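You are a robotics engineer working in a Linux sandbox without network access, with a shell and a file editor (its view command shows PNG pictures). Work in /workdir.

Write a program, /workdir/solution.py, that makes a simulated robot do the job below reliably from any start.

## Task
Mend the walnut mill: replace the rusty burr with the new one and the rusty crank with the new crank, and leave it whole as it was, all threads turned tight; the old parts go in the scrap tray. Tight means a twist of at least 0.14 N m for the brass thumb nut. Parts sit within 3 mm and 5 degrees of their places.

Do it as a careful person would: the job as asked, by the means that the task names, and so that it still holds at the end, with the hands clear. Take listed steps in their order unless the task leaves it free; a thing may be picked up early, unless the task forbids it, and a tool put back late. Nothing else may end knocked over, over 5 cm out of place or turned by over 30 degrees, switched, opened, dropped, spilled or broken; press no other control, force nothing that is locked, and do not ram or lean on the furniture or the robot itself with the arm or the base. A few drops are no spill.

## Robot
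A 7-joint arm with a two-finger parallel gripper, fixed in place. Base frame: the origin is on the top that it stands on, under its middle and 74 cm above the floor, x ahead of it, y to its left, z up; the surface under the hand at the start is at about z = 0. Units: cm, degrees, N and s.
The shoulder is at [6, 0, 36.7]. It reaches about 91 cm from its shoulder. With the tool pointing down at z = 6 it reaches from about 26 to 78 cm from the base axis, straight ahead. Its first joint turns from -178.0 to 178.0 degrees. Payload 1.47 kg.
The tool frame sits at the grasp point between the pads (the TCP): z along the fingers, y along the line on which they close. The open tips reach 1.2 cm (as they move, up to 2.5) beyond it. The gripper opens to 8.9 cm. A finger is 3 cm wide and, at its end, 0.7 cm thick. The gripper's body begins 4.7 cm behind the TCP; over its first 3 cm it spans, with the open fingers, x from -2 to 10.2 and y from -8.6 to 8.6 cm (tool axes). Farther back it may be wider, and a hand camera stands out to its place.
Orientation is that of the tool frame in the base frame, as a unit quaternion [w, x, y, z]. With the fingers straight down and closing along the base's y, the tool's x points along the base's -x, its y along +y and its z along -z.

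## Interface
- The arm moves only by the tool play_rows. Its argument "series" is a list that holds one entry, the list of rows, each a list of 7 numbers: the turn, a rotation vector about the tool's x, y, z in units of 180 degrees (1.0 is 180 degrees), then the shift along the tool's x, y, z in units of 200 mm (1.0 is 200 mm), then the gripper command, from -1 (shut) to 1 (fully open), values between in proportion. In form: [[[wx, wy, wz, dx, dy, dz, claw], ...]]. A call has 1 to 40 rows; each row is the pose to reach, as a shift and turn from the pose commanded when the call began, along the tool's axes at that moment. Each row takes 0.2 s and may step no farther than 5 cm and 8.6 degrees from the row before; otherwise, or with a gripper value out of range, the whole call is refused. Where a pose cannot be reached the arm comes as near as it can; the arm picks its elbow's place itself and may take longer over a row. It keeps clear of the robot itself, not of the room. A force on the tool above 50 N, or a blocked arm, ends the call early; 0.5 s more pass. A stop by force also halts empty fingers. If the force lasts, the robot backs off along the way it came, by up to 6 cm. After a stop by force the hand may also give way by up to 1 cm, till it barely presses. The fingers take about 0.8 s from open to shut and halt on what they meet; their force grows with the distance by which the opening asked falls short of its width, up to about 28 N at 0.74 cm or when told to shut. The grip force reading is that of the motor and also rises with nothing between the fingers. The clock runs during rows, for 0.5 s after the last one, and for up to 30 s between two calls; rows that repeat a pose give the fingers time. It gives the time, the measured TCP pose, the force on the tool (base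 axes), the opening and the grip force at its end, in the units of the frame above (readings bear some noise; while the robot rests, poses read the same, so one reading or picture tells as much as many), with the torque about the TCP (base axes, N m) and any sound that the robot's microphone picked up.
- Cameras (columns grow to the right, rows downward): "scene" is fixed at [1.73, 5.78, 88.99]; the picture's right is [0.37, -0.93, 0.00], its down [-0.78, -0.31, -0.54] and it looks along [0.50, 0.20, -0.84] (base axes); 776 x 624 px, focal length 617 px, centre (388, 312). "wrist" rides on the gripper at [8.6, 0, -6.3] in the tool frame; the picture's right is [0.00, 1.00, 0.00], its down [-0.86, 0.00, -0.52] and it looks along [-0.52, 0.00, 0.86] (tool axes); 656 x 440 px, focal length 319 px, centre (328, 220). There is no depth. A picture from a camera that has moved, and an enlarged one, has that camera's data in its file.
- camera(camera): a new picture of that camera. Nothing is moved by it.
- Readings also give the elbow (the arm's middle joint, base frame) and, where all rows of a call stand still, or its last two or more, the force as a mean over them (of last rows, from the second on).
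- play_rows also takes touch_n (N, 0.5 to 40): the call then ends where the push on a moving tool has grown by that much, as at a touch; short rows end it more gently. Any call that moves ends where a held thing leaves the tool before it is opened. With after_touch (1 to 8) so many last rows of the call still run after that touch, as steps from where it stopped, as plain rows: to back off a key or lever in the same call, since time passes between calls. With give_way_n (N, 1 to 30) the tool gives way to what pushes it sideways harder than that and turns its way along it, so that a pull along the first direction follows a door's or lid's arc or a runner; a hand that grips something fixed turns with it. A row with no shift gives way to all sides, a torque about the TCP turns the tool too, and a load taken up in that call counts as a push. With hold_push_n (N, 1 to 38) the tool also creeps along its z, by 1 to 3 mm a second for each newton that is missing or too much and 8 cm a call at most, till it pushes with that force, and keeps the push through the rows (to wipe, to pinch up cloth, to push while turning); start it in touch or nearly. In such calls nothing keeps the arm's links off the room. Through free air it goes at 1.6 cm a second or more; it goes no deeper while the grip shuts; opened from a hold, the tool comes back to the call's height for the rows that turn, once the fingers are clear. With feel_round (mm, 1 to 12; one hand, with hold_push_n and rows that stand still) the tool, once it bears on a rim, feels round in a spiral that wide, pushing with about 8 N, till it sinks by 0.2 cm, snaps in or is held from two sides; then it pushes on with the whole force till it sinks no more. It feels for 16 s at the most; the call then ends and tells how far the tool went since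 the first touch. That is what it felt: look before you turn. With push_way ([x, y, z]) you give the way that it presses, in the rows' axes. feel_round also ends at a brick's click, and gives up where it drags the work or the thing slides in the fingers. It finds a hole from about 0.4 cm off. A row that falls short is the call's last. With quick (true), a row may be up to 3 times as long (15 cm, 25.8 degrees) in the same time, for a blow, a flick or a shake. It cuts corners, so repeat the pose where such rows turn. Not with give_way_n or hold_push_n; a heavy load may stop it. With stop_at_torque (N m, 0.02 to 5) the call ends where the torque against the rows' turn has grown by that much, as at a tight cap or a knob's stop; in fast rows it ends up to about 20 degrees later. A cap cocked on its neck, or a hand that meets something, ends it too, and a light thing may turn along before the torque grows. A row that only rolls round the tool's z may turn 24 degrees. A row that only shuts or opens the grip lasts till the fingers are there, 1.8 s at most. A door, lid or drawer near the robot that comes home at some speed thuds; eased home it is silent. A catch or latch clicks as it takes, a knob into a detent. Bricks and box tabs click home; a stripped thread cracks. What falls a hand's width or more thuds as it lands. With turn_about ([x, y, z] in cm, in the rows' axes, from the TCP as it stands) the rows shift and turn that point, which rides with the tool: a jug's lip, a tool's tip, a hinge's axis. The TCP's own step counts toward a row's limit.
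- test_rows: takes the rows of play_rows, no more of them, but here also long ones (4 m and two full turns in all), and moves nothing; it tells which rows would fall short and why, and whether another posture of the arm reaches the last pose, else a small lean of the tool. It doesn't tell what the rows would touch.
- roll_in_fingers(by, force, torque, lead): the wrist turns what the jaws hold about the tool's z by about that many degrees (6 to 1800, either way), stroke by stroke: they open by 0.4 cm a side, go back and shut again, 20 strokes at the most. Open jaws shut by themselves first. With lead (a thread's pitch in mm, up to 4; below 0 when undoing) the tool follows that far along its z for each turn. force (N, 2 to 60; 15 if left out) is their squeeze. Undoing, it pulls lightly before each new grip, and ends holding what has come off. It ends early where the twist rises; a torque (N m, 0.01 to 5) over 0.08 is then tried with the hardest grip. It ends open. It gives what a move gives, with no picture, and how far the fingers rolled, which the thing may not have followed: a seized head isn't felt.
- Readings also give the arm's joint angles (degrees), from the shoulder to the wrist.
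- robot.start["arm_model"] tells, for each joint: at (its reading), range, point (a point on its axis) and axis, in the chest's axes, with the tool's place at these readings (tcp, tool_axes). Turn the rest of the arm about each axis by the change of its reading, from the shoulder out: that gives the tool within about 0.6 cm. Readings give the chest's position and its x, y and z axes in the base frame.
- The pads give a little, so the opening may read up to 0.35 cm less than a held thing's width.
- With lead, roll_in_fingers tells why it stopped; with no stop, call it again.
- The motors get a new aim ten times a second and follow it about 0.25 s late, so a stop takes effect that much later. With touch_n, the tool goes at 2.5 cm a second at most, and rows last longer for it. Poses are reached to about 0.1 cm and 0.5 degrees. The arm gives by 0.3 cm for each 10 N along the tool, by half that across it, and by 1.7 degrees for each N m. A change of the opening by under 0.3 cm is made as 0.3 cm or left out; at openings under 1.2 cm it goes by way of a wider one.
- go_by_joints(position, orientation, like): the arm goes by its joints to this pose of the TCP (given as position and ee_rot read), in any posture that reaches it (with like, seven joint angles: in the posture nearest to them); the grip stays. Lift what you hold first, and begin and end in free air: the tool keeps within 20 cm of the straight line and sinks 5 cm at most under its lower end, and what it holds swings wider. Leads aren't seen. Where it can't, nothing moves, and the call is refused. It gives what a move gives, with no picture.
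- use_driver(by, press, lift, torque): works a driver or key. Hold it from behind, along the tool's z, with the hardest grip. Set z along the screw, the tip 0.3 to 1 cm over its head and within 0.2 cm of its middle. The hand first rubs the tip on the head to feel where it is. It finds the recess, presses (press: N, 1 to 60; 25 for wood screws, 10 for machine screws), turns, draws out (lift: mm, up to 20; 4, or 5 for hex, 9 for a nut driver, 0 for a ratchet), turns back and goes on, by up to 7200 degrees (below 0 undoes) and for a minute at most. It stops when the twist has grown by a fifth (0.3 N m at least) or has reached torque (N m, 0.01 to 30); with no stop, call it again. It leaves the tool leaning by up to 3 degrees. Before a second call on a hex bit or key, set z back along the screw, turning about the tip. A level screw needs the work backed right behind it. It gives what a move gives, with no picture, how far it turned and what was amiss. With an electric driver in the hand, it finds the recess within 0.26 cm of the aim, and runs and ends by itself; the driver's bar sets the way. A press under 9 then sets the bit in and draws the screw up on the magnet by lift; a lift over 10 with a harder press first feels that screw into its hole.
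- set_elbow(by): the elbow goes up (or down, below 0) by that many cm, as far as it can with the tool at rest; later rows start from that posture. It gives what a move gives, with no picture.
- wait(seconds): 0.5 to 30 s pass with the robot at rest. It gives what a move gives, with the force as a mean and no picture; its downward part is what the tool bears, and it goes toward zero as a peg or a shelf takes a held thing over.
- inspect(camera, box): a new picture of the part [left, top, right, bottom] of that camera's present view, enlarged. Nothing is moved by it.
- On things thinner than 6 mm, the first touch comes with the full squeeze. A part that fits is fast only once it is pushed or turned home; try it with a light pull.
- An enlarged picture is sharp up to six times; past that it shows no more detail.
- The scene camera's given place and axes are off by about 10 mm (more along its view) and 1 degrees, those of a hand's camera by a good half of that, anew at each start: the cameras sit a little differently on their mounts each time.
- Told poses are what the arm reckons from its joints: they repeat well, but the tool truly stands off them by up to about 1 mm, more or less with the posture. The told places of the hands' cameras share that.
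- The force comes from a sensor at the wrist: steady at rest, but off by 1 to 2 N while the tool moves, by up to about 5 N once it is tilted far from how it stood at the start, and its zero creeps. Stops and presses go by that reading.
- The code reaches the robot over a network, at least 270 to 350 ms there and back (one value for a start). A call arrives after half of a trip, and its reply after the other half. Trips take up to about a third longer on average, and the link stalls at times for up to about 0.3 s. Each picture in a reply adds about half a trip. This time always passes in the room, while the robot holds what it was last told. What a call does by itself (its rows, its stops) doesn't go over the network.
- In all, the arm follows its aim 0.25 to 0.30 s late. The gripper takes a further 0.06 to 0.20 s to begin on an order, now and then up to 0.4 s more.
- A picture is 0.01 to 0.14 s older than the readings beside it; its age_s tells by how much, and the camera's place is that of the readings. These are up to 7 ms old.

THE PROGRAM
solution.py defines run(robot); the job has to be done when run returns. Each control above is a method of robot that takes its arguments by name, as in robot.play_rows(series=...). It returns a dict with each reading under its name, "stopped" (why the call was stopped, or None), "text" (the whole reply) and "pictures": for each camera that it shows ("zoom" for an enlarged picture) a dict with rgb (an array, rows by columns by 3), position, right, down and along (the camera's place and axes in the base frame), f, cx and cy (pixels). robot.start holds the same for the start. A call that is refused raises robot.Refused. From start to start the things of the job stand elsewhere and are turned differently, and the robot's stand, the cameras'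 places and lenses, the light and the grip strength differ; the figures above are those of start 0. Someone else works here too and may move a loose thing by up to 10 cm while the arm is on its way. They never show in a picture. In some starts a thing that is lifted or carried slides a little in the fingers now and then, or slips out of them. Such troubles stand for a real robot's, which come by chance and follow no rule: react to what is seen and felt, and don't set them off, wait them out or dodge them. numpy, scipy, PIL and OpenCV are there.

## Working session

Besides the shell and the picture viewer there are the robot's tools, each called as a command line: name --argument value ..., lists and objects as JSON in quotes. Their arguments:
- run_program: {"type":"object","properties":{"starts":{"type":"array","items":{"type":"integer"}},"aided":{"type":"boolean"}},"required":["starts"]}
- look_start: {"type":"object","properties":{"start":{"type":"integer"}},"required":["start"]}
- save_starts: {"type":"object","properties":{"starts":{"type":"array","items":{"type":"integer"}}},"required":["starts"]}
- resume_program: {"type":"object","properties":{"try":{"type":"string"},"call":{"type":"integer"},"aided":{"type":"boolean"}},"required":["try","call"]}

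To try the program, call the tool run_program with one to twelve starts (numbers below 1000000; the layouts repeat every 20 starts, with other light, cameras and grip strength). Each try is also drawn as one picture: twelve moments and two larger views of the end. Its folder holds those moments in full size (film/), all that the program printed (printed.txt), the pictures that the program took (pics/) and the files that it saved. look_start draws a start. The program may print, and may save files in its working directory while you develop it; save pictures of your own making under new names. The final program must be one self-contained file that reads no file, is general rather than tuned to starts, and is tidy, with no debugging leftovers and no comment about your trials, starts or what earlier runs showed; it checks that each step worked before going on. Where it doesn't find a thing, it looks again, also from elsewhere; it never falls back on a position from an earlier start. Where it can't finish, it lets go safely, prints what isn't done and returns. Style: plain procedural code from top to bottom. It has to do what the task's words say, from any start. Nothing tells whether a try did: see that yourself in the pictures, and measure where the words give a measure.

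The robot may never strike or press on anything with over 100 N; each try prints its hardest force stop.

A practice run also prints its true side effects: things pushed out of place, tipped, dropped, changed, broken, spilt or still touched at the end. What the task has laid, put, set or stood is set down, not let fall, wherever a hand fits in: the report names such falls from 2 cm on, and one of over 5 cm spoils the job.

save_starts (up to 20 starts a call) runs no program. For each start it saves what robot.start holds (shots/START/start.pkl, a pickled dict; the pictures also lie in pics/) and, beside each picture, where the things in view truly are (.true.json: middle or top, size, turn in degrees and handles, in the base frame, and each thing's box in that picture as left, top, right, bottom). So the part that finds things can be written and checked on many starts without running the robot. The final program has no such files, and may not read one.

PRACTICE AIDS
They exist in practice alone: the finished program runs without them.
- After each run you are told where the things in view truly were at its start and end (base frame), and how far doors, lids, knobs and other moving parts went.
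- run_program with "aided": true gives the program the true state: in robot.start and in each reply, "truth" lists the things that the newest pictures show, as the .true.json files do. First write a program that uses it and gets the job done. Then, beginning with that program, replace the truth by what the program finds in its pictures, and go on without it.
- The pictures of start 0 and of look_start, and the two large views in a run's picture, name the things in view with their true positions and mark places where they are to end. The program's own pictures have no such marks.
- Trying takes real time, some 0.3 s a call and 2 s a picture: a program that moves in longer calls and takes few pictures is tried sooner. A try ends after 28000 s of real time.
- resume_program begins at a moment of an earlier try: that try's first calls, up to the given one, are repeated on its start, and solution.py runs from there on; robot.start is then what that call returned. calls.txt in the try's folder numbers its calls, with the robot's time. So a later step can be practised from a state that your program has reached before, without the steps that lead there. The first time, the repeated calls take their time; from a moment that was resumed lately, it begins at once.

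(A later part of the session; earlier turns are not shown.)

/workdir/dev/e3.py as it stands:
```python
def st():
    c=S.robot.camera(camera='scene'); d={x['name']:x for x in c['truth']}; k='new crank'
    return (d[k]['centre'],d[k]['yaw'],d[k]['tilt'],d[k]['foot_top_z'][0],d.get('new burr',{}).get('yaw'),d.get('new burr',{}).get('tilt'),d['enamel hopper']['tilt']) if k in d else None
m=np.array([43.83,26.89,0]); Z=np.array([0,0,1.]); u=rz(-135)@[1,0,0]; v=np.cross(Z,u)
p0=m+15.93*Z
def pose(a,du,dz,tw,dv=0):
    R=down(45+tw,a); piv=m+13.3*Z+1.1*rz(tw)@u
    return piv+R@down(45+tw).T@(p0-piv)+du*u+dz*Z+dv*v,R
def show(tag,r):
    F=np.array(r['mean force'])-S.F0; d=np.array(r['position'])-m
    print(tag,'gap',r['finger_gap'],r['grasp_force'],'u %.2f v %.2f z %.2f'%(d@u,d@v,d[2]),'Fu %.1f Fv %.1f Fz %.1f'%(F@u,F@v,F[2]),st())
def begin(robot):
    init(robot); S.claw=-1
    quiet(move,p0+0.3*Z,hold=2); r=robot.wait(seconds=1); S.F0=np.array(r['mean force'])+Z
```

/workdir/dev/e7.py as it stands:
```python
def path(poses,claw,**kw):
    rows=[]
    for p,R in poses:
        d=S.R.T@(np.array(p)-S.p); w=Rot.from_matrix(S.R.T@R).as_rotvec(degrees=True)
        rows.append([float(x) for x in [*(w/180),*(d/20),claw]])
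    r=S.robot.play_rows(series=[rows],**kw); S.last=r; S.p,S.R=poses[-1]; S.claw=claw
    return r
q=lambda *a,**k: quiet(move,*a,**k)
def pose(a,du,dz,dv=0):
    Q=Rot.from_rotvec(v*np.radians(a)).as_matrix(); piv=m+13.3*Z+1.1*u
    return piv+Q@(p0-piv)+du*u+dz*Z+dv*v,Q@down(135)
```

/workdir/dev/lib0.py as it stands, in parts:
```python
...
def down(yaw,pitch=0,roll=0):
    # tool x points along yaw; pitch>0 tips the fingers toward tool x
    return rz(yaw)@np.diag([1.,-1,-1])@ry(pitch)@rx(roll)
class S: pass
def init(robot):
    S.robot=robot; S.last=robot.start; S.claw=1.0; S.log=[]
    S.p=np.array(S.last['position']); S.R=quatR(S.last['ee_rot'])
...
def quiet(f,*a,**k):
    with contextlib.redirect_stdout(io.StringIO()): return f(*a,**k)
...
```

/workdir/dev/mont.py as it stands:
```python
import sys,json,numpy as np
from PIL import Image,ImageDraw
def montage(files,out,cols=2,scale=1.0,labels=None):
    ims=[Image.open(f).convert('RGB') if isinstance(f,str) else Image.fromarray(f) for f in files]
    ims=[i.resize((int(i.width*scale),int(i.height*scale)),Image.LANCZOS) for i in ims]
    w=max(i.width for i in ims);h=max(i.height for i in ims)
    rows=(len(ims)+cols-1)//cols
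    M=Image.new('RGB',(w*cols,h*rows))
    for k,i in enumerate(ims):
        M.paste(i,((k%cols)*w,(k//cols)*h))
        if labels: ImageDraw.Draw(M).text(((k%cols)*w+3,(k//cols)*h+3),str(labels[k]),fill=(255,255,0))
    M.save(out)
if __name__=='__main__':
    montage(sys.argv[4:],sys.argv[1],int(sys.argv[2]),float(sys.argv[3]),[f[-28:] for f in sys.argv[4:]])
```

View /workdir/dev/m1.png

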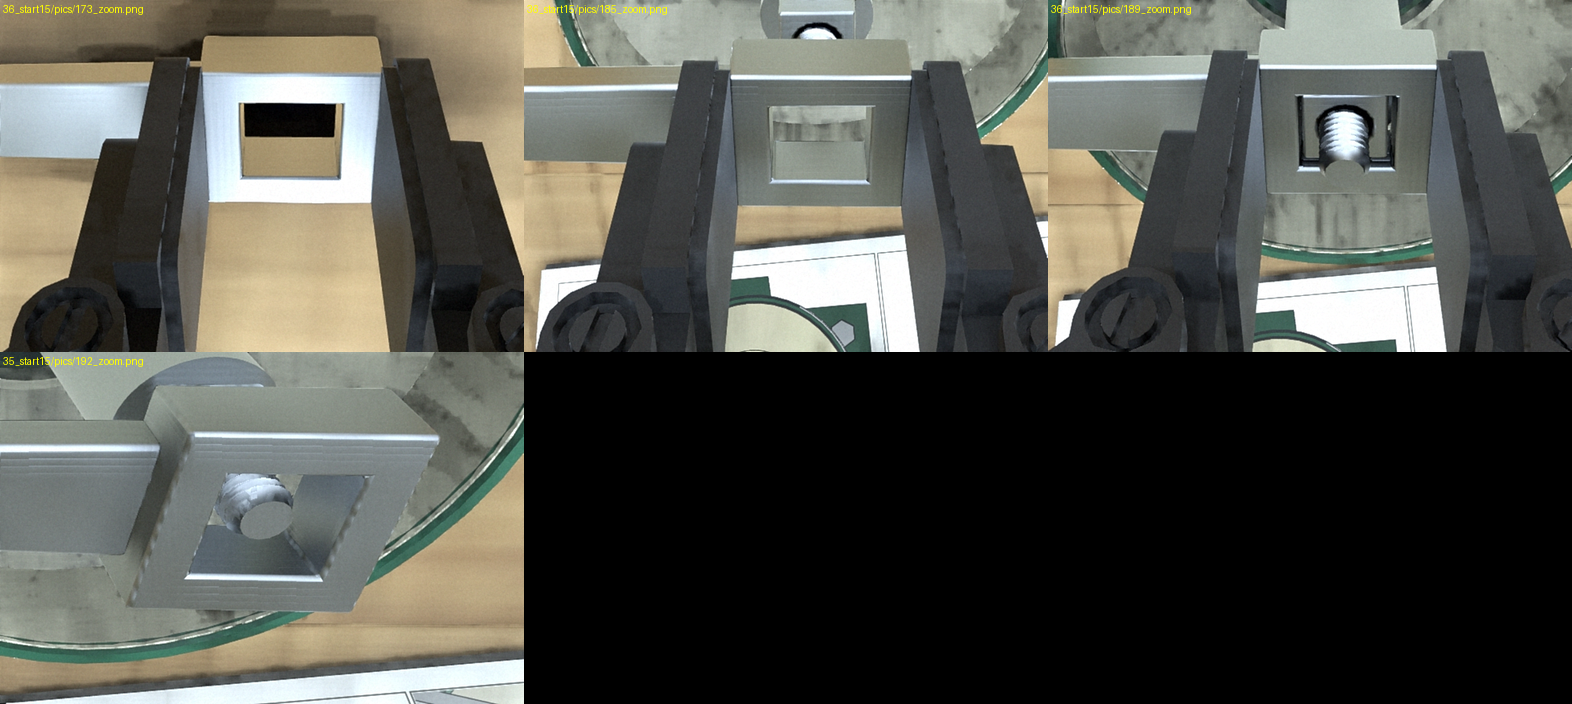

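```bash
cd /workdir; cat > dev/e8.py <<'EOF'
def run(robot):
    global p0
    robot.start=robot.wait(seconds=0.5)
    init(robot); S.claw=-1; p0=S.p.copy()
    q(p0+0.3*Z,down(135),hold=2); r=robot.wait(seconds=1); S.F0=np.array(r['mean force'])+Z
    print(p0,st())
    q(*pose(0,0,0)); q(*pose(4,0,0))
    show('pre',q(*pose(9.5,0,0),hold=3))
    show('open',quiet(grip,4.2,hold=3))
    for a,press,drag,side in TR:
        q(*pose(a,0,0.1))
        r=q(*pose(a,0,-press),step=0.1,hold=3); show('press',r)
        e=np.cos(np.radians(a)); t=np.sin(np.radians(a))
        r=q(*pose(a,drag*e,-press-drag*t,side),step=0.1,hold=3)
        if VERB: show('drag',r)
        o=[]
        for up in (0.1,0.3,0.5):
            r=q(*pose(a,drag*e,up-drag*t,side),step=0.05,hold=3); s=st(); o.append(s and s[1:4])
            if s is None or s[2]>12: break
        robot.wait(seconds=3); s=st()
        print((a,press,drag,side),o,s)
        if s is None or s[0][2]<14: return
        # undo: push the crank inward again
        q(*pose(a,0.3,-press)); q(*pose(a,-0.3,-press+0.1),step=0.1)
EOF
cat > dev/e1.py <<'EOF'
VERB=1
TR=[(9.5,0.25,0.4,0)]*3+[(9.5,0.25,0.0,0),(9.5,0.25,0.4,0.5)]
EOF
cat dev/lib0.py dev/e3.py dev/e7.py dev/e8.py dev/e1.py > solution.py
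```

```text
(no output)
```

resume_program --try "036_start15" --call 162 --aided true

```text
start 15: the program ran to its end; ended at 532 s after 85 calls; force stops 0; side effects: wm crank is still touched; picture: runs/037_start15/film.png
truly, at the start (base frame, cm): new burr middle [45.2, 10.0, 4.4], turned 116.0 degrees; enamel hopper middle [43.8, 26.9, 9.8], turned -135.0 degrees; new crank middle [32.6, 18.7, 2.3], turned -41.0 degrees; brass thumb nut middle [43.8, 26.9, 15.3], turned -135.0 degrees; rusty burr middle [43.8, 26.9, 9.9], turned -135.0 degrees; rusty crank middle [40.9, 24.0, 15.5], turned -135.0 degrees; scrap top [61.5, 47.4, 0.4], turned -135.0 degrees
truly, at the end (base frame, cm): new burr middle [43.8, 26.9, 9.9], turned 136.0 degrees; enamel hopper middle [43.8, 26.9, 9.8], turned -135.0 degrees; new crank middle [41.0, 23.7, 15.0], turned -133.0 degrees; brass thumb nut middle [30.0, 38.0, 1.0], turned -60.0 degrees; rusty burr middle [60.2, 45.9, 4.8], turned -135.0 degrees; rusty crank middle [58.5, 42.5, 2.7], turned 135.0 degrees; scrap top [61.5, 47.4, 0.4], turned -135.0 degrees; scrap tray middle [61.5, 47.4, 1.4], turned -135.0 degrees; leaflet middle [71.6, 12.1, 13.3], turned -127.0 degrees
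[43.86 26.9  16.42] ([41.0, 24.0, 15.9], -135.0, 0, 13.6, 136.0, 0, 0)
pre gap 2.81 28.1 u 0.49 v -0.09 z 16.60 Fu -0.6 Fv 0.0 Fz -0.6 ([40.7, 23.8, 15.1], -135.0, 9, 12.0, 135.0, 0, 0)
open gap 4.24 0.1 u 0.49 v -0.09 z 16.59 Fu -0.2 Fv 0.1 Fz 0.2 ([40.7, 23.8, 15.1], -135.0, 10, 11.9, 135.0, 0, 0)
press gap 4.24 0.6 u 0.49 v -0.06 z 16.38 Fu 0.0 Fv 0.2 Fz 1.8 ([40.8, 23.9, 15.0], -135.0, 9, 11.9, 135.0, 0, 0)
drag gap 4.24 0.1 u 0.86 v 0.01 z 16.34 Fu -0.5 Fv 0.9 Fz 2.6 ([40.8, 23.8, 15.0], -135.0, 9, 11.9, 135.0, 0, 0)
(9.5, 0.25, 0.4, 0) [(-135.0, 9, 11.9), (-135.0, 9, 11.9), (-135.0, 9, 11.9)] ([40.8, 23.8, 15.1], -135.0, 9, 11.9, 135.0, 0, 0)
press gap 4.24 0.5 u 0.45 v -0.02 z 16.41 Fu 0.6 Fv -0.2 Fz 3.0 ([40.8, 23.8, 15.0], -134.0, 9, 11.9, 135.0, 0, 0)
drag gap 4.24 0.0 u 0.89 v 0.01 z 16.30 Fu -0.5 Fv 0.0 Fz 2.3 ([40.8, 23.8, 15.0], -135.0, 9, 11.9, 135.0, 0, 0)
(9.5, 0.25, 0.4, 0) [(-135.0, 10, 11.9), (-135.0, 10, 11.9), (-135.0, 10, 11.9)] ([40.8, 23.8, 15.1], -135.0, 10, 11.9, 135.0, 0, 0)
press gap 4.24 0.2 u 0.47 v -0.01 z 16.39 Fu 0.6 Fv 0.1 Fz 2.4 ([40.8, 23.8, 15.0], -135.0, 9, 11.9, 135.0, 0, 0)
drag gap 4.24 0.1 u 0.89 v -0.03 z 16.31 Fu -0.5 Fv -0.1 Fz 2.5 ([40.8, 23.8, 15.0], -135.0, 9, 11.9, 135.0, 0, 0)
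(9.5, 0.25, 0.4, 0) [(-135.0, 9, 11.9), (-135.0, 9, 11.9), (-135.0, 9, 11.9)] ([40.8, 23.8, 15.1], -135.0, 9, 11.9, 135.0, 0, 0)
press gap 4.24 0.3 u 0.45 v -0.05 z 16.41 Fu 0.5 Fv 0.2 Fz 1.3 ([40.8, 23.8, 15.0], -134.0, 9, 11.9, 135.0, 0, 0)
drag gap 4.24 0.0 u 0.45 v -0.05 z 16.41 Fu 0.4 Fv 0.5 Fz 1.4 ([40.8, 23.8, 15.0], -134.0, 9, 11.9, 135.0, 0, 0)
(9.5, 0.25, 0.0, 0) [(-134.0, 10, 11.9), (-134.0, 10, 11.9), (-134.0, 10, 11.9)] ([40.8, 23.8, 15.1], -134.0, 10, 11.9, 135.0, 0, 0)
press gap 4.24 0.1 u 0.52 v -0.08 z 16.42 Fu -0.2 Fv 0.3 Fz 1.5 ([40.8, 23.8, 15.0], -134.0, 9, 11.9, 135.0, 0, 0)
drag gap 4.24 0.1 u 0.91 v 0.45 z 16.32 Fu 0.0 Fv -1.0 Fz 3.0 ([40.9, 23.7, 15.0], -133.0, 9, 11.9, 136.0, 0, 0)
(9.5, 0.25, 0.4, 0.5) [(-132.0, 10, 11.9), (-132.0, 10, 11.9), (-132.0, 10, 11.9)] ([41.0, 23.6, 15.1], -132.0, 10, 11.9, 136.0, 0, 0)
```

```bash
cd /workdir; cat > dev/e8.py <<'EOF'
def run(robot):
    global p0
    robot.start=robot.wait(seconds=0.5)
    init(robot); S.claw=-1; p0=S.p.copy()
    q(p0+0.3*Z,down(135),hold=2); r=robot.wait(seconds=1); S.F0=np.array(r['mean force'])+Z
    q(*pose(0,0,0)); q(*pose(4,0,0))
    show('pre',q(*pose(9.5,-0.2,0),hold=3))
    show('open',quiet(grip,3.8,hold=3))
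    a=9.5; e=np.cos(np.radians(a)); t=np.sin(np.radians(a))
    def P(du,dz): return pose(a,du*e,dz-du*t)
    for push,press,drag in TR:
        q(*P(0,-0.05))
        show('push',q(*P(push,-0.05),step=0.1,hold=3))
        q(*P(0,-0.05),step=0.1)
        if press: q(*P(0,-press),step=0.1); show('drag',q(*P(drag,-press),step=0.1,hold=3))
        o=[]
        for up in (0.1,0.25,0.4):
            r=q(*P(drag,up),step=0.05,hold=3); s=st(); o.append(s and s[1:4])
        robot.wait(seconds=5); s=st()
        print((push,press,drag),o,s)
        if s is None or s[0][2]<14: return
EOF
cat > dev/e1.py <<'EOF'
TR=[(-0.8,0,0),(0.8,0,0),(-0.8,0.25,0.4),(-0.8,0.4,0.45),(0.8,0.25,0.4),(0.8,0,0.3)]
EOF
cat dev/lib0.py dev/e3.py dev/e7.py dev/e8.py dev/e1.py > solution.py
```

```text
(no output)
```

resume_program --try "036_start15" --call 162 --aided true

```text
start 15: the program ran to its end; ended at 561 s after 90 calls; force stops 0; side effects: none; picture: runs/038_start15/film.png
truly, at the start (base frame, cm): new burr middle [45.2, 10.0, 4.4], turned 116.0 degrees; enamel hopper middle [43.8, 26.9, 9.8], turned -135.0 degrees; new crank middle [32.6, 18.7, 2.3], turned -41.0 degrees; brass thumb nut middle [43.8, 26.9, 15.3], turned -135.0 degrees; rusty burr middle [43.8, 26.9, 9.9], turned -135.0 degrees; rusty crank middle [40.9, 24.0, 15.5], turned -135.0 degrees; scrap top [61.5, 47.4, 0.4], turned -135.0 degrees
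truly, at the end (base frame, cm): new burr middle [43.9, 26.9, 9.9], turned 135.0 degrees; enamel hopper middle [43.9, 26.9, 9.8], turned -135.0 degrees; new crank middle [40.7, 23.9, 15.1], turned -135.0 degrees; brass thumb nut middle [30.0, 38.0, 1.0], turned -60.0 degrees; rusty burr middle [60.2, 45.9, 4.8], turned -135.0 degrees; rusty crank middle [58.5, 42.5, 2.7], turned 135.0 degrees; scrap top [61.5, 47.4, 0.4], turned -135.0 degrees; leaflet middle [71.6, 12.1, 13.3], turned -127.0 degrees; scrap tray middle [61.5, 47.4, 1.4], turned -135.0 degrees
pre gap 2.81 28.1 u 0.37 v -0.03 z 16.59 Fu 1.3 Fv 0.4 Fz -0.7 ([40.9, 23.9, 15.1], -135.0, 9, 12.0, 135.0, 0, 0)
open gap 3.84 0.1 u 0.30 v -0.01 z 16.59 Fu 0.4 Fv 0.3 Fz 0.2 ([40.8, 23.8, 15.1], -135.0, 11, 11.9, 135.0, 0, 0)
push gap 3.89 1.0 u -0.16 v -0.01 z 16.61 Fu 2.1 Fv 0.1 Fz -0.7 ([40.9, 23.9, 15.1], -135.0, 10, 11.9, 135.0, 0, 0)
(-0.8, 0, 0) [(-135.0, 11, 11.9), (-135.0, 11, 11.9), (-135.0, 11, 11.9)] ([40.8, 23.8, 15.1], -135.0, 11, 11.9, 135.0, 0, 0)
push gap 3.92 2.2 u 1.14 v 0.01 z 16.45 Fu -4.1 Fv 0.9 Fz 0.3 ([40.7, 23.7, 15.1], -135.0, 11, 11.8, 135.0, 1, 0)
(0.8, 0, 0) [(-135.0, 11, 11.9), (-135.0, 11, 11.9), (-135.0, 11, 11.9)] ([40.8, 23.8, 15.1], -135.0, 11, 11.9, 135.0, 0, 0)
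push gap 3.89 1.5 u -0.17 v -0.04 z 16.60 Fu 1.8 Fv 0.5 Fz -0.1 ([40.8, 23.9, 15.1], -135.0, 10, 11.9, 135.0, 0, 0)
drag gap 3.84 0.1 u 0.90 v -0.02 z 16.34 Fu -0.3 Fv -0.9 Fz 2.5 ([40.8, 23.9, 15.0], -135.0, 9, 12.0, 135.0, 0, 0)
(-0.8, 0.25, 0.4) [(-135.0, 9, 11.9), (-135.0, 9, 11.9), (-135.0, 9, 11.9)] ([40.8, 23.9, 15.1], -135.0, 9, 11.9, 135.0, 0, 0)
push gap 3.89 1.0 u -0.16 v -0.01 z 16.58 Fu 2.5 Fv 0.8 Fz -0.2 ([40.9, 23.9, 15.1], -135.0, 9, 11.9, 135.0, 0, 0)
drag gap 3.89 0.2 u 0.88 v 0.01 z 16.28 Fu -0.2 Fv -0.4 Fz 3.6 ([40.8, 23.9, 15.0], -135.0, 9, 12.0, 135.0, 0, 0)
(-0.8, 0.4, 0.45) [(-135.0, 10, 11.9), (-135.0, 10, 11.9), (-135.0, 10, 11.9)] ([40.8, 23.8, 15.1], -135.0, 10, 11.9, 135.0, 0, 0)
push gap 3.89 2.1 u 1.14 v 0.01 z 16.46 Fu -3.8 Fv 0.9 Fz 0.4 ([40.7, 23.8, 15.1], -135.0, 11, 11.8, 135.0, 1, 0)
drag gap 3.84 0.1 u 0.92 v 0.00 z 16.38 Fu 0.2 Fv 0.1 Fz 3.0 ([40.8, 23.9, 15.0], -135.0, 9, 11.9, 135.0, 0, 0)
(0.8, 0.25, 0.4) [(-135.0, 10, 11.9), (-135.0, 10, 11.9), (-135.0, 10, 11.9)] ([40.7, 23.9, 15.1], -135.0, 10, 11.9, 135.0, 0, 0)
push gap 3.92 1.6 u 1.16 v -0.01 z 16.47 Fu -3.6 Fv 0.6 Fz 0.4 ([40.7, 23.8, 15.1], -135.0, 10, 11.9, 135.0, 1, 0)
(0.8, 0, 0.3) [(-135.0, 10, 11.9), (-135.0, 10, 11.9), (-135.0, 10, 11.9)] ([40.7, 23.9, 15.1], -135.0, 10, 11.9, 135.0, 0, 0)
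```

```bash
cd /workdir; python3 dev/mont.py dev/m0.png 5 0.5 $(for i in $(seq 0 19); do echo shots/$i/pics/000_scene.png; done); python3 - <<'EOF'
import json,glob,pickle,numpy as np
for i in range(20):
    d={}
    for f in glob.glob(f'shots/{i}/pics/*.true.json'):
        for t in json.load(open(f))['things']: d[t['name']]=t
    s=pickle.load(open(f'shots/{i}/start.pkl','rb'))
    def g(n):
        t=d.get(n)
        if not t: return '-'
        c=t.get('centre') or t['top']; return '%5.1f %5.1f %4.1f %4.0f'%(*c,t['yaw'])
    print(i,'| M',g('brass thumb nut'),'| B',g('new burr'),'| C',g('new crank'),'| T',g('scrap'),'| L',g('leaflet'),'| P',np.round(s['position']).tolist(),[k for k in d if k not in('brass thumb nut','new burr','new crank','scrap','leaflet','rusty burr','rusty crank','enamel hopper')])
EOF
```

```text
0 | M  54.5  23.3 15.3 -135 | B  46.4  11.4  4.4  -16 | C  26.6   6.7  2.3  126 | T  72.1  43.8  0.4 -135 | L  59.8  -1.3 13.3 -130 | P [42.0, 0.0, 36.0] []
1 | M  43.8  33.9 15.3 -135 | B  41.1  18.9  4.4   86 | C  28.0  38.7  2.3  -68 | T  61.5  54.4  0.4 -135 | L - | P [15.0, 46.0, 34.0] []
2 | M  50.9  26.9 15.3 -135 | B  40.0   4.8  4.4  -51 | C  28.8  16.5  2.3  -30 | T  68.6  47.4  0.4 -135 | L - | P [36.0, 39.0, 35.0] []
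3 | M  17.0  45.0 15.3  -90 | B  30.5  23.1  4.4  180 | C   8.8  46.7  2.3   93 | T  15.0  72.0  0.4  -90 | L - | P [-10.0, 44.0, 33.0] []
4 | M  54.5  23.3 15.3 -135 | B  44.7   6.9  4.4  135 | C  54.2  10.5  2.3  102 | T  72.1  43.8  0.4 -135 | L  63.8  -7.4 13.3 -137 | P [44.0, -15.0, 35.0] ['clay flower pot']
5 | M  50.9  19.8 15.3 -135 | B  36.4  30.1  4.4 -112 | C  48.0   1.8  2.3 -109 | T  68.6  40.3  0.4 -135 | L - | P [37.0, 10.0, 43.0] []
6 | M  43.8  19.8 15.3 -135 | B  51.1  12.7  4.4  113 | C  30.3  12.9  2.3   82 | T  61.5  40.3  0.4 -135 | L - | P [41.0, 34.0, 37.0] ['scrap tray']
7 | M  54.4  23.3 15.3 -135 | B  25.7  19.3  4.4  -32 | C  60.7  11.8  2.3  -15 | T  72.1  43.8  0.4 -135 | L - | P [36.0, 2.0, 42.0] []
8 | M  50.0  -7.0 15.3 -180 | B  21.7  -2.9  4.4  -40 | C  29.4  -5.5  2.3   80 | T  77.0  -5.0  0.4  180 | L  41.1 -41.0 13.3  175 | P [41.0, -23.0, 34.0] []
9 | M  43.8  26.9 15.3 -135 | B  43.3  11.7  4.4   47 | C  33.3   3.4  2.3 -113 | T  61.5  47.4  0.4 -135 | L  66.2  10.6 13.3 -138 | P [46.0, -4.0, 34.0] []
10 | M  40.3  16.3 15.3 -135 | B  25.5  28.1  4.4  120 | C  31.1  -1.5  2.3 -172 | T  58.0  36.8  0.4 -135 | L  62.0 -10.8 13.3 -132 | P [37.0, 8.0, 39.0] []
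11 | M  43.8  19.8 15.3 -135 | B  52.6  11.1  4.4  114 | C  22.4  10.0  2.3  105 | T  61.5  40.3  0.4 -135 | L  64.9  -0.4 13.3 -138 | P [41.0, -13.0, 34.0] ['clay flower pot']
12 | M  47.4  16.3 15.3 -135 | B  40.7   1.2  4.4  120 | C  30.1  22.9  2.3  -36 | T  65.1  36.8  0.4 -135 | L  70.5  -7.2 13.3 -129 | P [49.0, 0.0, 42.0] []
13 | M  50.9  26.9 15.3 -135 | B  26.5   3.2  4.4  119 | C  48.3   3.1  2.3 -143 | T  68.6  47.4  0.4 -135 | L  68.3  -1.8 13.3 -129 | P [39.0, -5.0, 37.0] []
14 | M  47.4  23.3 15.3 -135 | B  51.8   9.5  4.4  -16 | C  34.1   6.5  2.3   81 | T  65.1  43.8  0.4 -135 | L - | P [42.0, 33.0, 35.0] ['scrap tray']
15 | M  43.8  26.9 15.3 -135 | B  45.2  10.0  4.4  116 | C  32.6  18.7  2.3  -41 | T  61.5  47.4  0.4 -135 | L - | P [35.0, 7.0, 42.0] []
16 | M  50.0  27.0 15.3    0 | B  74.6  16.1  4.4  176 | C  38.7  25.9  2.3 -106 | T  23.0  25.0  0.4    0 | L - | P [42.0, 11.0, 37.0] ['scrap tray']
17 | M  55.0 -12.0 15.3 -180 | B  66.4 -15.7  4.4 -163 | C  30.6  -1.5  2.3   45 | T  82.0 -10.0  0.4  180 | L - | P [35.0, 11.0, 43.0] []
18 | M  47.4  30.4 15.3 -135 | B  38.7  13.8  4.4   80 | C  25.3  35.9  2.3  -69 | T  65.1  50.9  0.4 -135 | L  59.5   0.3 13.3 -119 | P [39.0, 4.0, 40.0] []
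19 | M  47.4  23.3 15.3 -135 | B  33.8  38.2  4.4   51 | C  56.7  16.4  2.3 -151 | T  65.1  43.8  0.4 -135 | L  75.8   6.5 13.3 -128 | P [46.0, 6.0, 33.0] []
```

View /workdir/dev/m0.png

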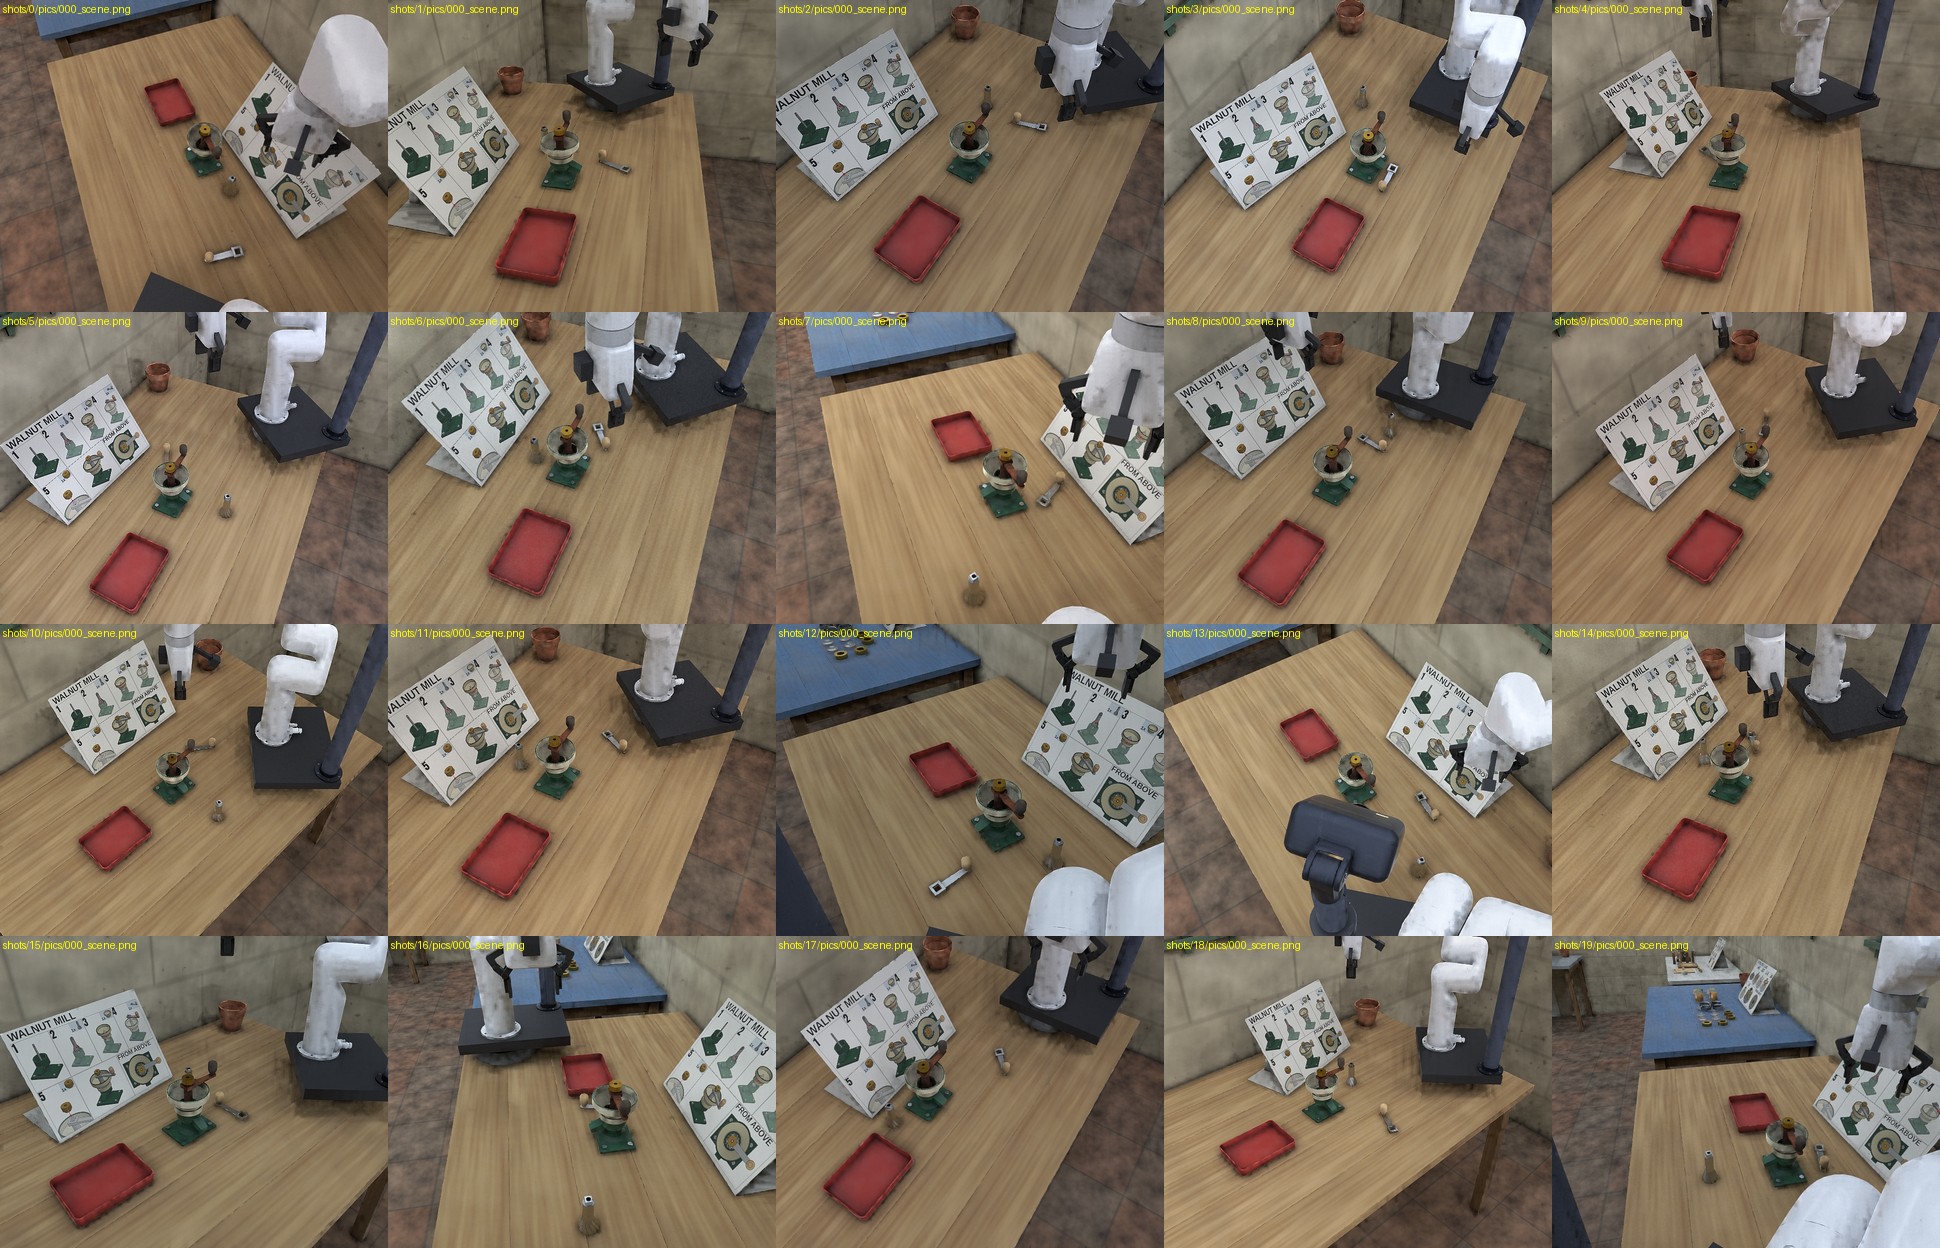

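```bash
cd /workdir; python3 - <<'EOF'
import pickle,numpy as np
for i in range(20):
    s=pickle.load(open(f'shots/{i}/start.pkl','rb')); c=s['pictures']['scene']; w=s['pictures']['wrist']
    p=np.array(c['position']);a=np.array(c['along']); 
    print(i,np.round(s['joint angles']).astype(int),s['chest position'],'aim',np.round((p-a*p[2]/a[2])[:2]),'cam',np.round(p),round(c['f']),c['rgb'].shape,round(w['f'],1),w['rgb'].shape,w['cx'],w['cy'])
print(s.keys()); print(w.keys()); print(s['arm_model']); print(w['along'],w['position'])
EOF
```

```text
0 [  78  -53  -56  131  -42   87 -141] [0.01, 0.0, 36.69] aim [54. 27.] cam [ 2.  6. 89.] 617 (624, 776, 3) 319.4 (440, 656, 3) 328.0 220.0
1 [  72    0    7  114    0   66 -101] [0.01, 0.0, 36.7] aim [33. 28.] cam [ 83. 106.  63.] 686 (624, 776, 3) 319.4 (440, 656, 3) 328.0 220.0
2 [  47    4    6  110    0   67 -127] [0.02, -0.0, 36.69] aim [48. 24.] cam [63. 86. 83.] 668 (624, 776, 3) 319.4 (440, 656, 3) 328.0 220.0
3 [104   0   6 116   0  64 -70] [0.0, 0.0, 36.69] aim [22. 43.] cam [-17. 113. 117.] 857 (624, 776, 3) 319.4 (440, 656, 3) 328.0 220.0
4 [-108  -49   66  123   44   84  122] [0.0, 0.0, 36.68] aim [44. 16.] cam [92. 93. 63.] 650 (624, 776, 3) 319.4 (440, 656, 3) 328.0 220.0
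5 [  71  -41  -36  126  -23   88 -137] [-0.0, -0.01, 36.71] aim [41. 15.] cam [66. 85. 85.] 650 (624, 776, 3) 319.4 (440, 656, 3) 328.0 220.0
6 [  37    2    7  107    0   71 -135] [0.01, 0.0, 36.69] aim [38. 22.] cam [64. 80. 86.] 734 (624, 776, 3) 319.4 (440, 656, 3) 328.0 220.0
7 [  73  -56  -42  130  -34   97 -137] [-0.01, 0.0, 36.7] aim [63. 34.] cam [-9.  4. 77.] 752 (624, 776, 3) 319.4 (440, 656, 3) 328.0 220.0
8 [-35 -10   2 126   0  64 147] [-0.0, -0.01, 36.71] aim [43. -2.] cam [98. 30. 82.] 670 (624, 776, 3) 319.4 (440, 656, 3) 328.0 220.0
9 [  81   62 -115  123   53   93  130] [-0.01, -0.02, 36.72] aim [43. 21.] cam [ 64. 109. 108.] 857 (624, 776, 3) 319.4 (440, 656, 3) 328.0 220.0
10 [  70  -43  -40  133  -26   84 -138] [0.0, 0.02, 36.7] aim [33. 11.] cam [ 33. 102. 121.] 857 (624, 776, 3) 319.4 (440, 656, 3) 328.0 220.0
11 [-43 -21  20 134   8  66 152] [0.01, -0.01, 36.71] aim [36. 20.] cam [58. 88. 83.] 740 (624, 776, 3) 319.4 (440, 656, 3) 328.0 220.0
12 [  87  -37  -66  110  -33   88 -152] [-0.01, -0.0, 36.7] aim [64. 26.] cam [-15.   4.  77.] 774 (624, 776, 3) 319.4 (440, 656, 3) 328.0 220.0
13 [  68  -60  -52  133  -43   93 -147] [-0.0, 0.01, 36.71] aim [53. 27.] cam [-23.  13. 119.] 857 (624, 776, 3) 319.4 (440, 656, 3) 328.0 220.0
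14 [  35    3    7  110    0   67 -138] [-0.0, -0.01, 36.7] aim [41. 21.] cam [66. 93. 76.] 703 (624, 776, 3) 319.4 (440, 656, 3) 328.0 220.0
15 [  71  -49  -36  131  -26   92 -136] [0.01, 0.01, 36.71] aim [43. 11.] cam [ 37. 102.  63.] 714 (624, 776, 3) 319.4 (440, 656, 3) 328.0 220.0
16 [  89  -42  -55  128  -34   82 -133] [-0.01, 0.01, 36.7] aim [31. 23.] cam [117.   8.  66.] 733 (624, 776, 3) 319.4 (440, 656, 3) 328.0 220.0
17 [  66  -41  -32  129  -20   88 -138] [0.0, 0.01, 36.71] aim [46. -4.] cam [98. 31. 88.] 723 (624, 776, 3) 319.4 (440, 656, 3) 328.0 220.0
18 [  75  -49  -46  129  -33   90 -139] [0.02, 0.0, 36.71] aim [37. 16.] cam [ 31. 144.  94.] 857 (624, 776, 3) 319.4 (440, 656, 3) 328.0 220.0
19 [  89  -42  -66  127  -39   76 -140] [-0.0, -0.01, 36.69] aim [75. 55.] cam [-15.  -3.  64.] 663 (624, 776, 3) 319.4 (440, 656, 3) 328.0 220.0
dict_keys(['stopped', 'text', 'time_s', 'position', 'ee_rot', 'force', 'moment', 'finger_gap', 'grasp_force', 'joint angles', 'elbow', 'chest position', 'chest axes', 'pictures', 'arm_model'])
dict_keys(['position', 'right', 'down', 'along', 'f', 'cx', 'cy', 'age_s', 'rgb'])
{'at': [88.97, -41.53, -66.37, 127.13, -38.75, 76.12, -139.76], 'range': [[-175.0, 175.0], [-116.0, 118.0], [-175.0, 175.0], [-3.0, 181.0], [-175.0, 175.0], [-95.0, 178.0], [-175.0, 175.0]], 'point': [[6.0, 0.0, 0.0], [6.0, 0.0, 0.0], [5.65, -19.42, 21.94], [10.49, -17.94, 23.33], [40.13, 0.74, 20.99], [40.13, 0.74, 20.99], [45.94, 5.64, 11.29]], 'axis': [[0.0, 0.0, 1.0], [-0.9998, 0.018, 0.0], [-0.0119, -0.663, 0.7486], [-0.3885, 0.6929, 0.6075], [0.7418, 0.6262, -0.2399], [-0.6451, 0.7641, -0.0002], [0.0002, -0.0002, -1.0]], 'slides': [False, False, False, False, False, False, False], 'tcp': [45.94, 5.64, -3.69], 'tool_axes': [[-1.0, 0.0012, -0.0002],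 [0.0012, 1.0, -0.0002], [0.0002, -0.0002, -1.0]]}
[ 0.5171 -0.0024 -0.8559] [37.27  5.64 39.24]
```

```bash
cd /workdir; cat > dev/p1.py <<'EOF'
import types

import cv2
import numpy as np
from scipy import ndimage, optimize, spatial
from scipy.spatial.transform import Rotation

# Lengths are in cm and angles in degrees, in the base frame.
UP = np.array([0.0, 0.0, 1.0])
SHOULDER = np.array([6.0, 0.0, 36.7])
MAX_TURN = 160          # hand yaw either side of straight out, within the last joint's range

S = types.SimpleNamespace()


class Trouble(Exception):
    """A step did not work."""


class Dropped(Trouble):
    """The held part left the fingers."""


# ---------------------------------------------------------------- geometry

def wrap(angle, period=360):
    return (angle + period / 2) % period - period / 2


def spin(axis, angle):
    return Rotation.from_rotvec(np.asarray(axis, float) * angle, degrees=True).as_matrix()


def way(yaw):
    return np.array([np.cos(np.radians(yaw)), np.sin(np.radians(yaw)), 0.0])


def bearing(v):
    return float(np.degrees(np.arctan2(v[1], v[0])))


def at(p, z):
    return np.array([p[0], p[1], z], float)


def apart(a, b):
    return float(np.hypot(a[0] - b[0], a[1] - b[1]))


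def hand(yaw, pitch=0.0):
    """Fingers down, camera side towards yaw; pitch tips the fingers towards the camera side."""
    return spin(UP, yaw) @ np.diag([1.0, -1.0, -1.0]) @ spin([0, 1, 0], pitch)


def tip_length(gap):
    """How far the finger tips reach beyond the TCP at this opening."""
    return float(np.sqrt(5.5 ** 2 - (gap / 2 - 0.9) ** 2) - 3.0)


def polar(p, R):
    """A pose as radius, azimuth, height, hand turn and lean about the shoulder's axis."""
    azimuth = bearing(p - SHOULDER)
    local = spin(UP, -azimuth) @ R
    axis = np.cross(-UP, local[:, 2])
    lean = axis / max(np.linalg.norm(axis), 1e-9) * np.degrees(np.arccos(np.clip(-local[2, 2], -1, 1)))
    turn = bearing(spin(lean, -1) @ local[:, 0])
    return np.array([apart(p, SHOULDER), azimuth, p[2], turn, lean[0], lean[1]])


def unpolar(c):
    return at(SHOULDER + c[0] * way(c[1]), c[2]), spin(UP, c[1]) @ spin([c[4], c[5], 0], 1) @ hand(c[3])


def reach_margin(p, R):
    """Room left before the arm is stretched out or folded up at this pose; below 0 it is out of reach."""
    z = R[:, 2]
    out = p - 24.7 * z - SHOULDER
    radial = at(out, 0) - (at(out, 0) @ z) * z
    span = np.linalg.norm(out - 7.6 * radial / np.linalg.norm(radial))
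    return min(63.0 - span, span - 16.0, (MAX_TURN - abs(polar(p, R)[3])) / 3)


# ---------------------------------------------------------------- motion

def pose_of(reply):
    w, x, y, z = reply["ee_rot"]
    return np.array(reply["position"], float), Rotation.from_quat([x, y, z, w]).as_matrix()


def play(poses, gap=None, **options):
    """Moves through the poses, one row each, and keeps track of the commanded pose."""
    if gap is not None:
        S.gap = gap
    claw = float(np.clip(S.gap / 4.45 - 1, -1, 1))
    for first in range(0, len(poses), 40):
        part = poses[first:first + 40]
        rows = [[*map(float, Rotation.from_matrix(S.R.T @ R).as_rotvec() / np.pi),
                 *map(float, S.R.T @ (p - S.p) / 20), claw] for p, R in part]
        S.reply = S.robot.play_rows(series=[rows], **options)
        start, (S.p, S.R) = S.p, part[-1]
        p, R = pose_of(S.reply)
        line = (S.p - start) / max(np.linalg.norm(S.p - start), 1e-9)
        if S.reply["stopped"]:
            S.p = start + line * ((p - start) @ line)
        if np.linalg.norm(p - S.p) > 0.45 or np.degrees(Rotation.from_matrix(R.T @ S.R).magnitude()) > 1.5:
            S.p, S.R = p, R
        if S.reply["stopped"]:
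            break
    return S.reply


def move(p=None, R=None, step=4.0, hold=0, **options):
    """A straight move; hold adds rows at rest."""
    p = S.p if p is None else np.asarray(p, float)
    turn = Rotation.from_matrix(S.R.T @ (S.R if R is None else R)).as_rotvec(degrees=True)
    n = max(1, int(np.ceil(max(np.linalg.norm(p - S.p) / step, np.linalg.norm(turn) / 8))))
    poses = [(S.p + (p - S.p) * k / n, S.R @ spin(turn, k / n)) for k in range(1, n + 1)]
    return play(poses + poses[-1:] * hold, **options)


def swing(p, R, **options):
    """A move round the shoulder's axis that keeps the last joint within its range."""
    a, b = polar(S.p, S.R), polar(p, R)
    a[3] += 360 * np.round((-S.reply["joint angles"][6] - a[3]) / 360)
    d = b - a
    length = np.linalg.norm([d[0], np.radians(d[1]) * max(a[0], b[0]), d[2]])
    angle = np.hypot(d[1] + d[3], abs(d[1]) * 0.6 + np.hypot(d[4], d[5])) + 0.3 * abs(d[3]) * (np.abs([a[4:], b[4:]]).max() > 1)
    n = max(1, int(np.ceil(max(length / 4, angle / 8))))
    return play([unpolar(a + d * k / n) for k in range(1, n + 1)], **options)


def fingers(gap, hold=0):
    return play([(S.p, S.R)] * (1 + hold), gap=gap)["finger_gap"]


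def raise_elbow():
    if abs(S.reply["joint angles"][2]) > 20:
        S.reply = S.robot.set_elbow(by=30)


def unfold(p, R):
    """Brings the arm, high above the table, into the posture with the elbow up."""
    move(at(S.p, p[2]))
    move(p)
    x, y, z, w = Rotation.from_matrix(R).as_quat()
    S.reply = S.robot.go_by_joints(position=p.tolist(), orientation=[w, x, y, z],
                                   like=[bearing(p - SHOULDER), 0, 0, 110, 0, 80, 0])
    S.p, S.R = p, R
EOF
cat > dev/dbg.py <<'EOF'
import pickle
np.set_printoptions(precision=2,suppress=True,linewidth=170)
LOG=[]
def keep(name,r):
    pic=list(r['pictures'].values())[0]
    LOG.append(dict(name=name,pic={k:v for k,v in pic.items() if k!='rgb'},png=cv2.imencode('.png',np.asarray(pic['rgb']))[1],truth=r.get('truth'),p=pose_of(S.reply)[0],R=pose_of(S.reply)[1],q=S.reply['joint angles'],gap=S.reply['finger_gap']))
    pickle.dump(LOG,open('log.pkl','wb'))
    for t in r.get('truth') or []: S.T[t['name']]=t
    return pic
def snap(name,cam='wrist'): return keep(name,S.robot.camera(camera=cam))
def proj(pic,P):
    d=np.array(P,float)-pic['position']; z=d@pic['along']
    return np.stack([pic['cx']+pic['f']*(d@pic['right'])/z,pic['cy']+pic['f']*(d@pic['down'])/z],-1)
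def zoomat(name,P,rad,pic=None,cam='wrist'):
    if pic is None:
        p,R=pose_of(S.reply); pic=dict(position=p+R@[8.59,0,-6.27],right=R[:,1],down=R@[-.8558,0,-.5173],along=R@[-.5173,0,.8558],f=319.4,cx=328,cy=220)
    u=proj(pic,P); z=(np.array(P)-pic['position'])@pic['along']; h=pic['f']*rad/z
    W,H=2*pic['cx'],2*pic['cy']
    box=[max(0,u[0]-h*W/H),max(0,u[1]-h),min(W,u[0]+h*W/H),min(H,u[1]+h)]
    return keep(name,S.robot.inspect(camera=cam,box=[int(round(b)) for b in box]))
def say(tag):
    r=S.reply; p,R=pose_of(r)
    print(tag,'t',r['time_s'],'p',p,'err',p-S.p,'%.1f'%np.degrees(Rotation.from_matrix(R.T@S.R).magnitude()),'F',r['force'],'gap',r['finger_gap'],'q',np.round(r['joint angles']).astype(int).tolist(),(r['stopped'] or '')[:70])
def begin(robot):
    S.robot=robot; S.reply=robot.start if 'position' in robot.start else robot.wait(seconds=0.5); S.p,S.R=pose_of(S.reply); S.gap=8.9; S.T={}
    for t in robot.start.get('truth') or []: S.T[t['name']]=t
EOF
cat > dev/e1.py <<'EOF'
def run(robot):
    begin(robot)
    c=robot.start['pictures']['scene']; p=np.array(c['position']); a=np.array(c['along'])
    aim=p+a*(12-p[2])/a[2]; az=bearing(aim-SHOULDER); r=np.clip(apart(aim,SHOULDER),36,44)
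    R=hand(az,31); c0=at(SHOULDER+r*way(az),45)
    unfold(c0,R); say('unfold')
    for k in (-16,-8,0,8,16):
        move(c0+k*R[:,1],hold=1); snap('row%d'%k)
    snap('scene','scene')
    T=S.T; m=at(T['brass thumb nut']['centre'],16.3); az=bearing(m-SHOULDER)
    for z,turn,off in [(32,0,0),(32,110,0),(21,110,0),(21,0,0),(21,-110,0),(32,-110,0)]:
        swing(at(m,z),hand(az+turn)); 
        if turn==0 and z==32: snap('millfull')
        zoomat('nut',m,3.0 if z<25 else 7); 
    say('nut')
    for name in ('new burr','new crank'):
        t=T[name]; c=np.array(t['centre']); az=bearing(c-SHOULDER); r=apart(c,SHOULDER)
        c[2]=8.7 if 'burr' in name else 1
        rr=np.clip(r,30,62)
        swing(at(SHOULDER+rr*way(az),32),hand(az,20)); say(name)
        snap(name+' full'); zoomat(name,c,4 if 'burr' in name else 7.5)
    print({k:(v.get('centre') or v['top'],v.get('size'),v['yaw']) for k,v in T.items()})
EOF
cat dev/p1.py dev/dbg.py dev/e1.py > solution.py
```

```text
(no output)
```

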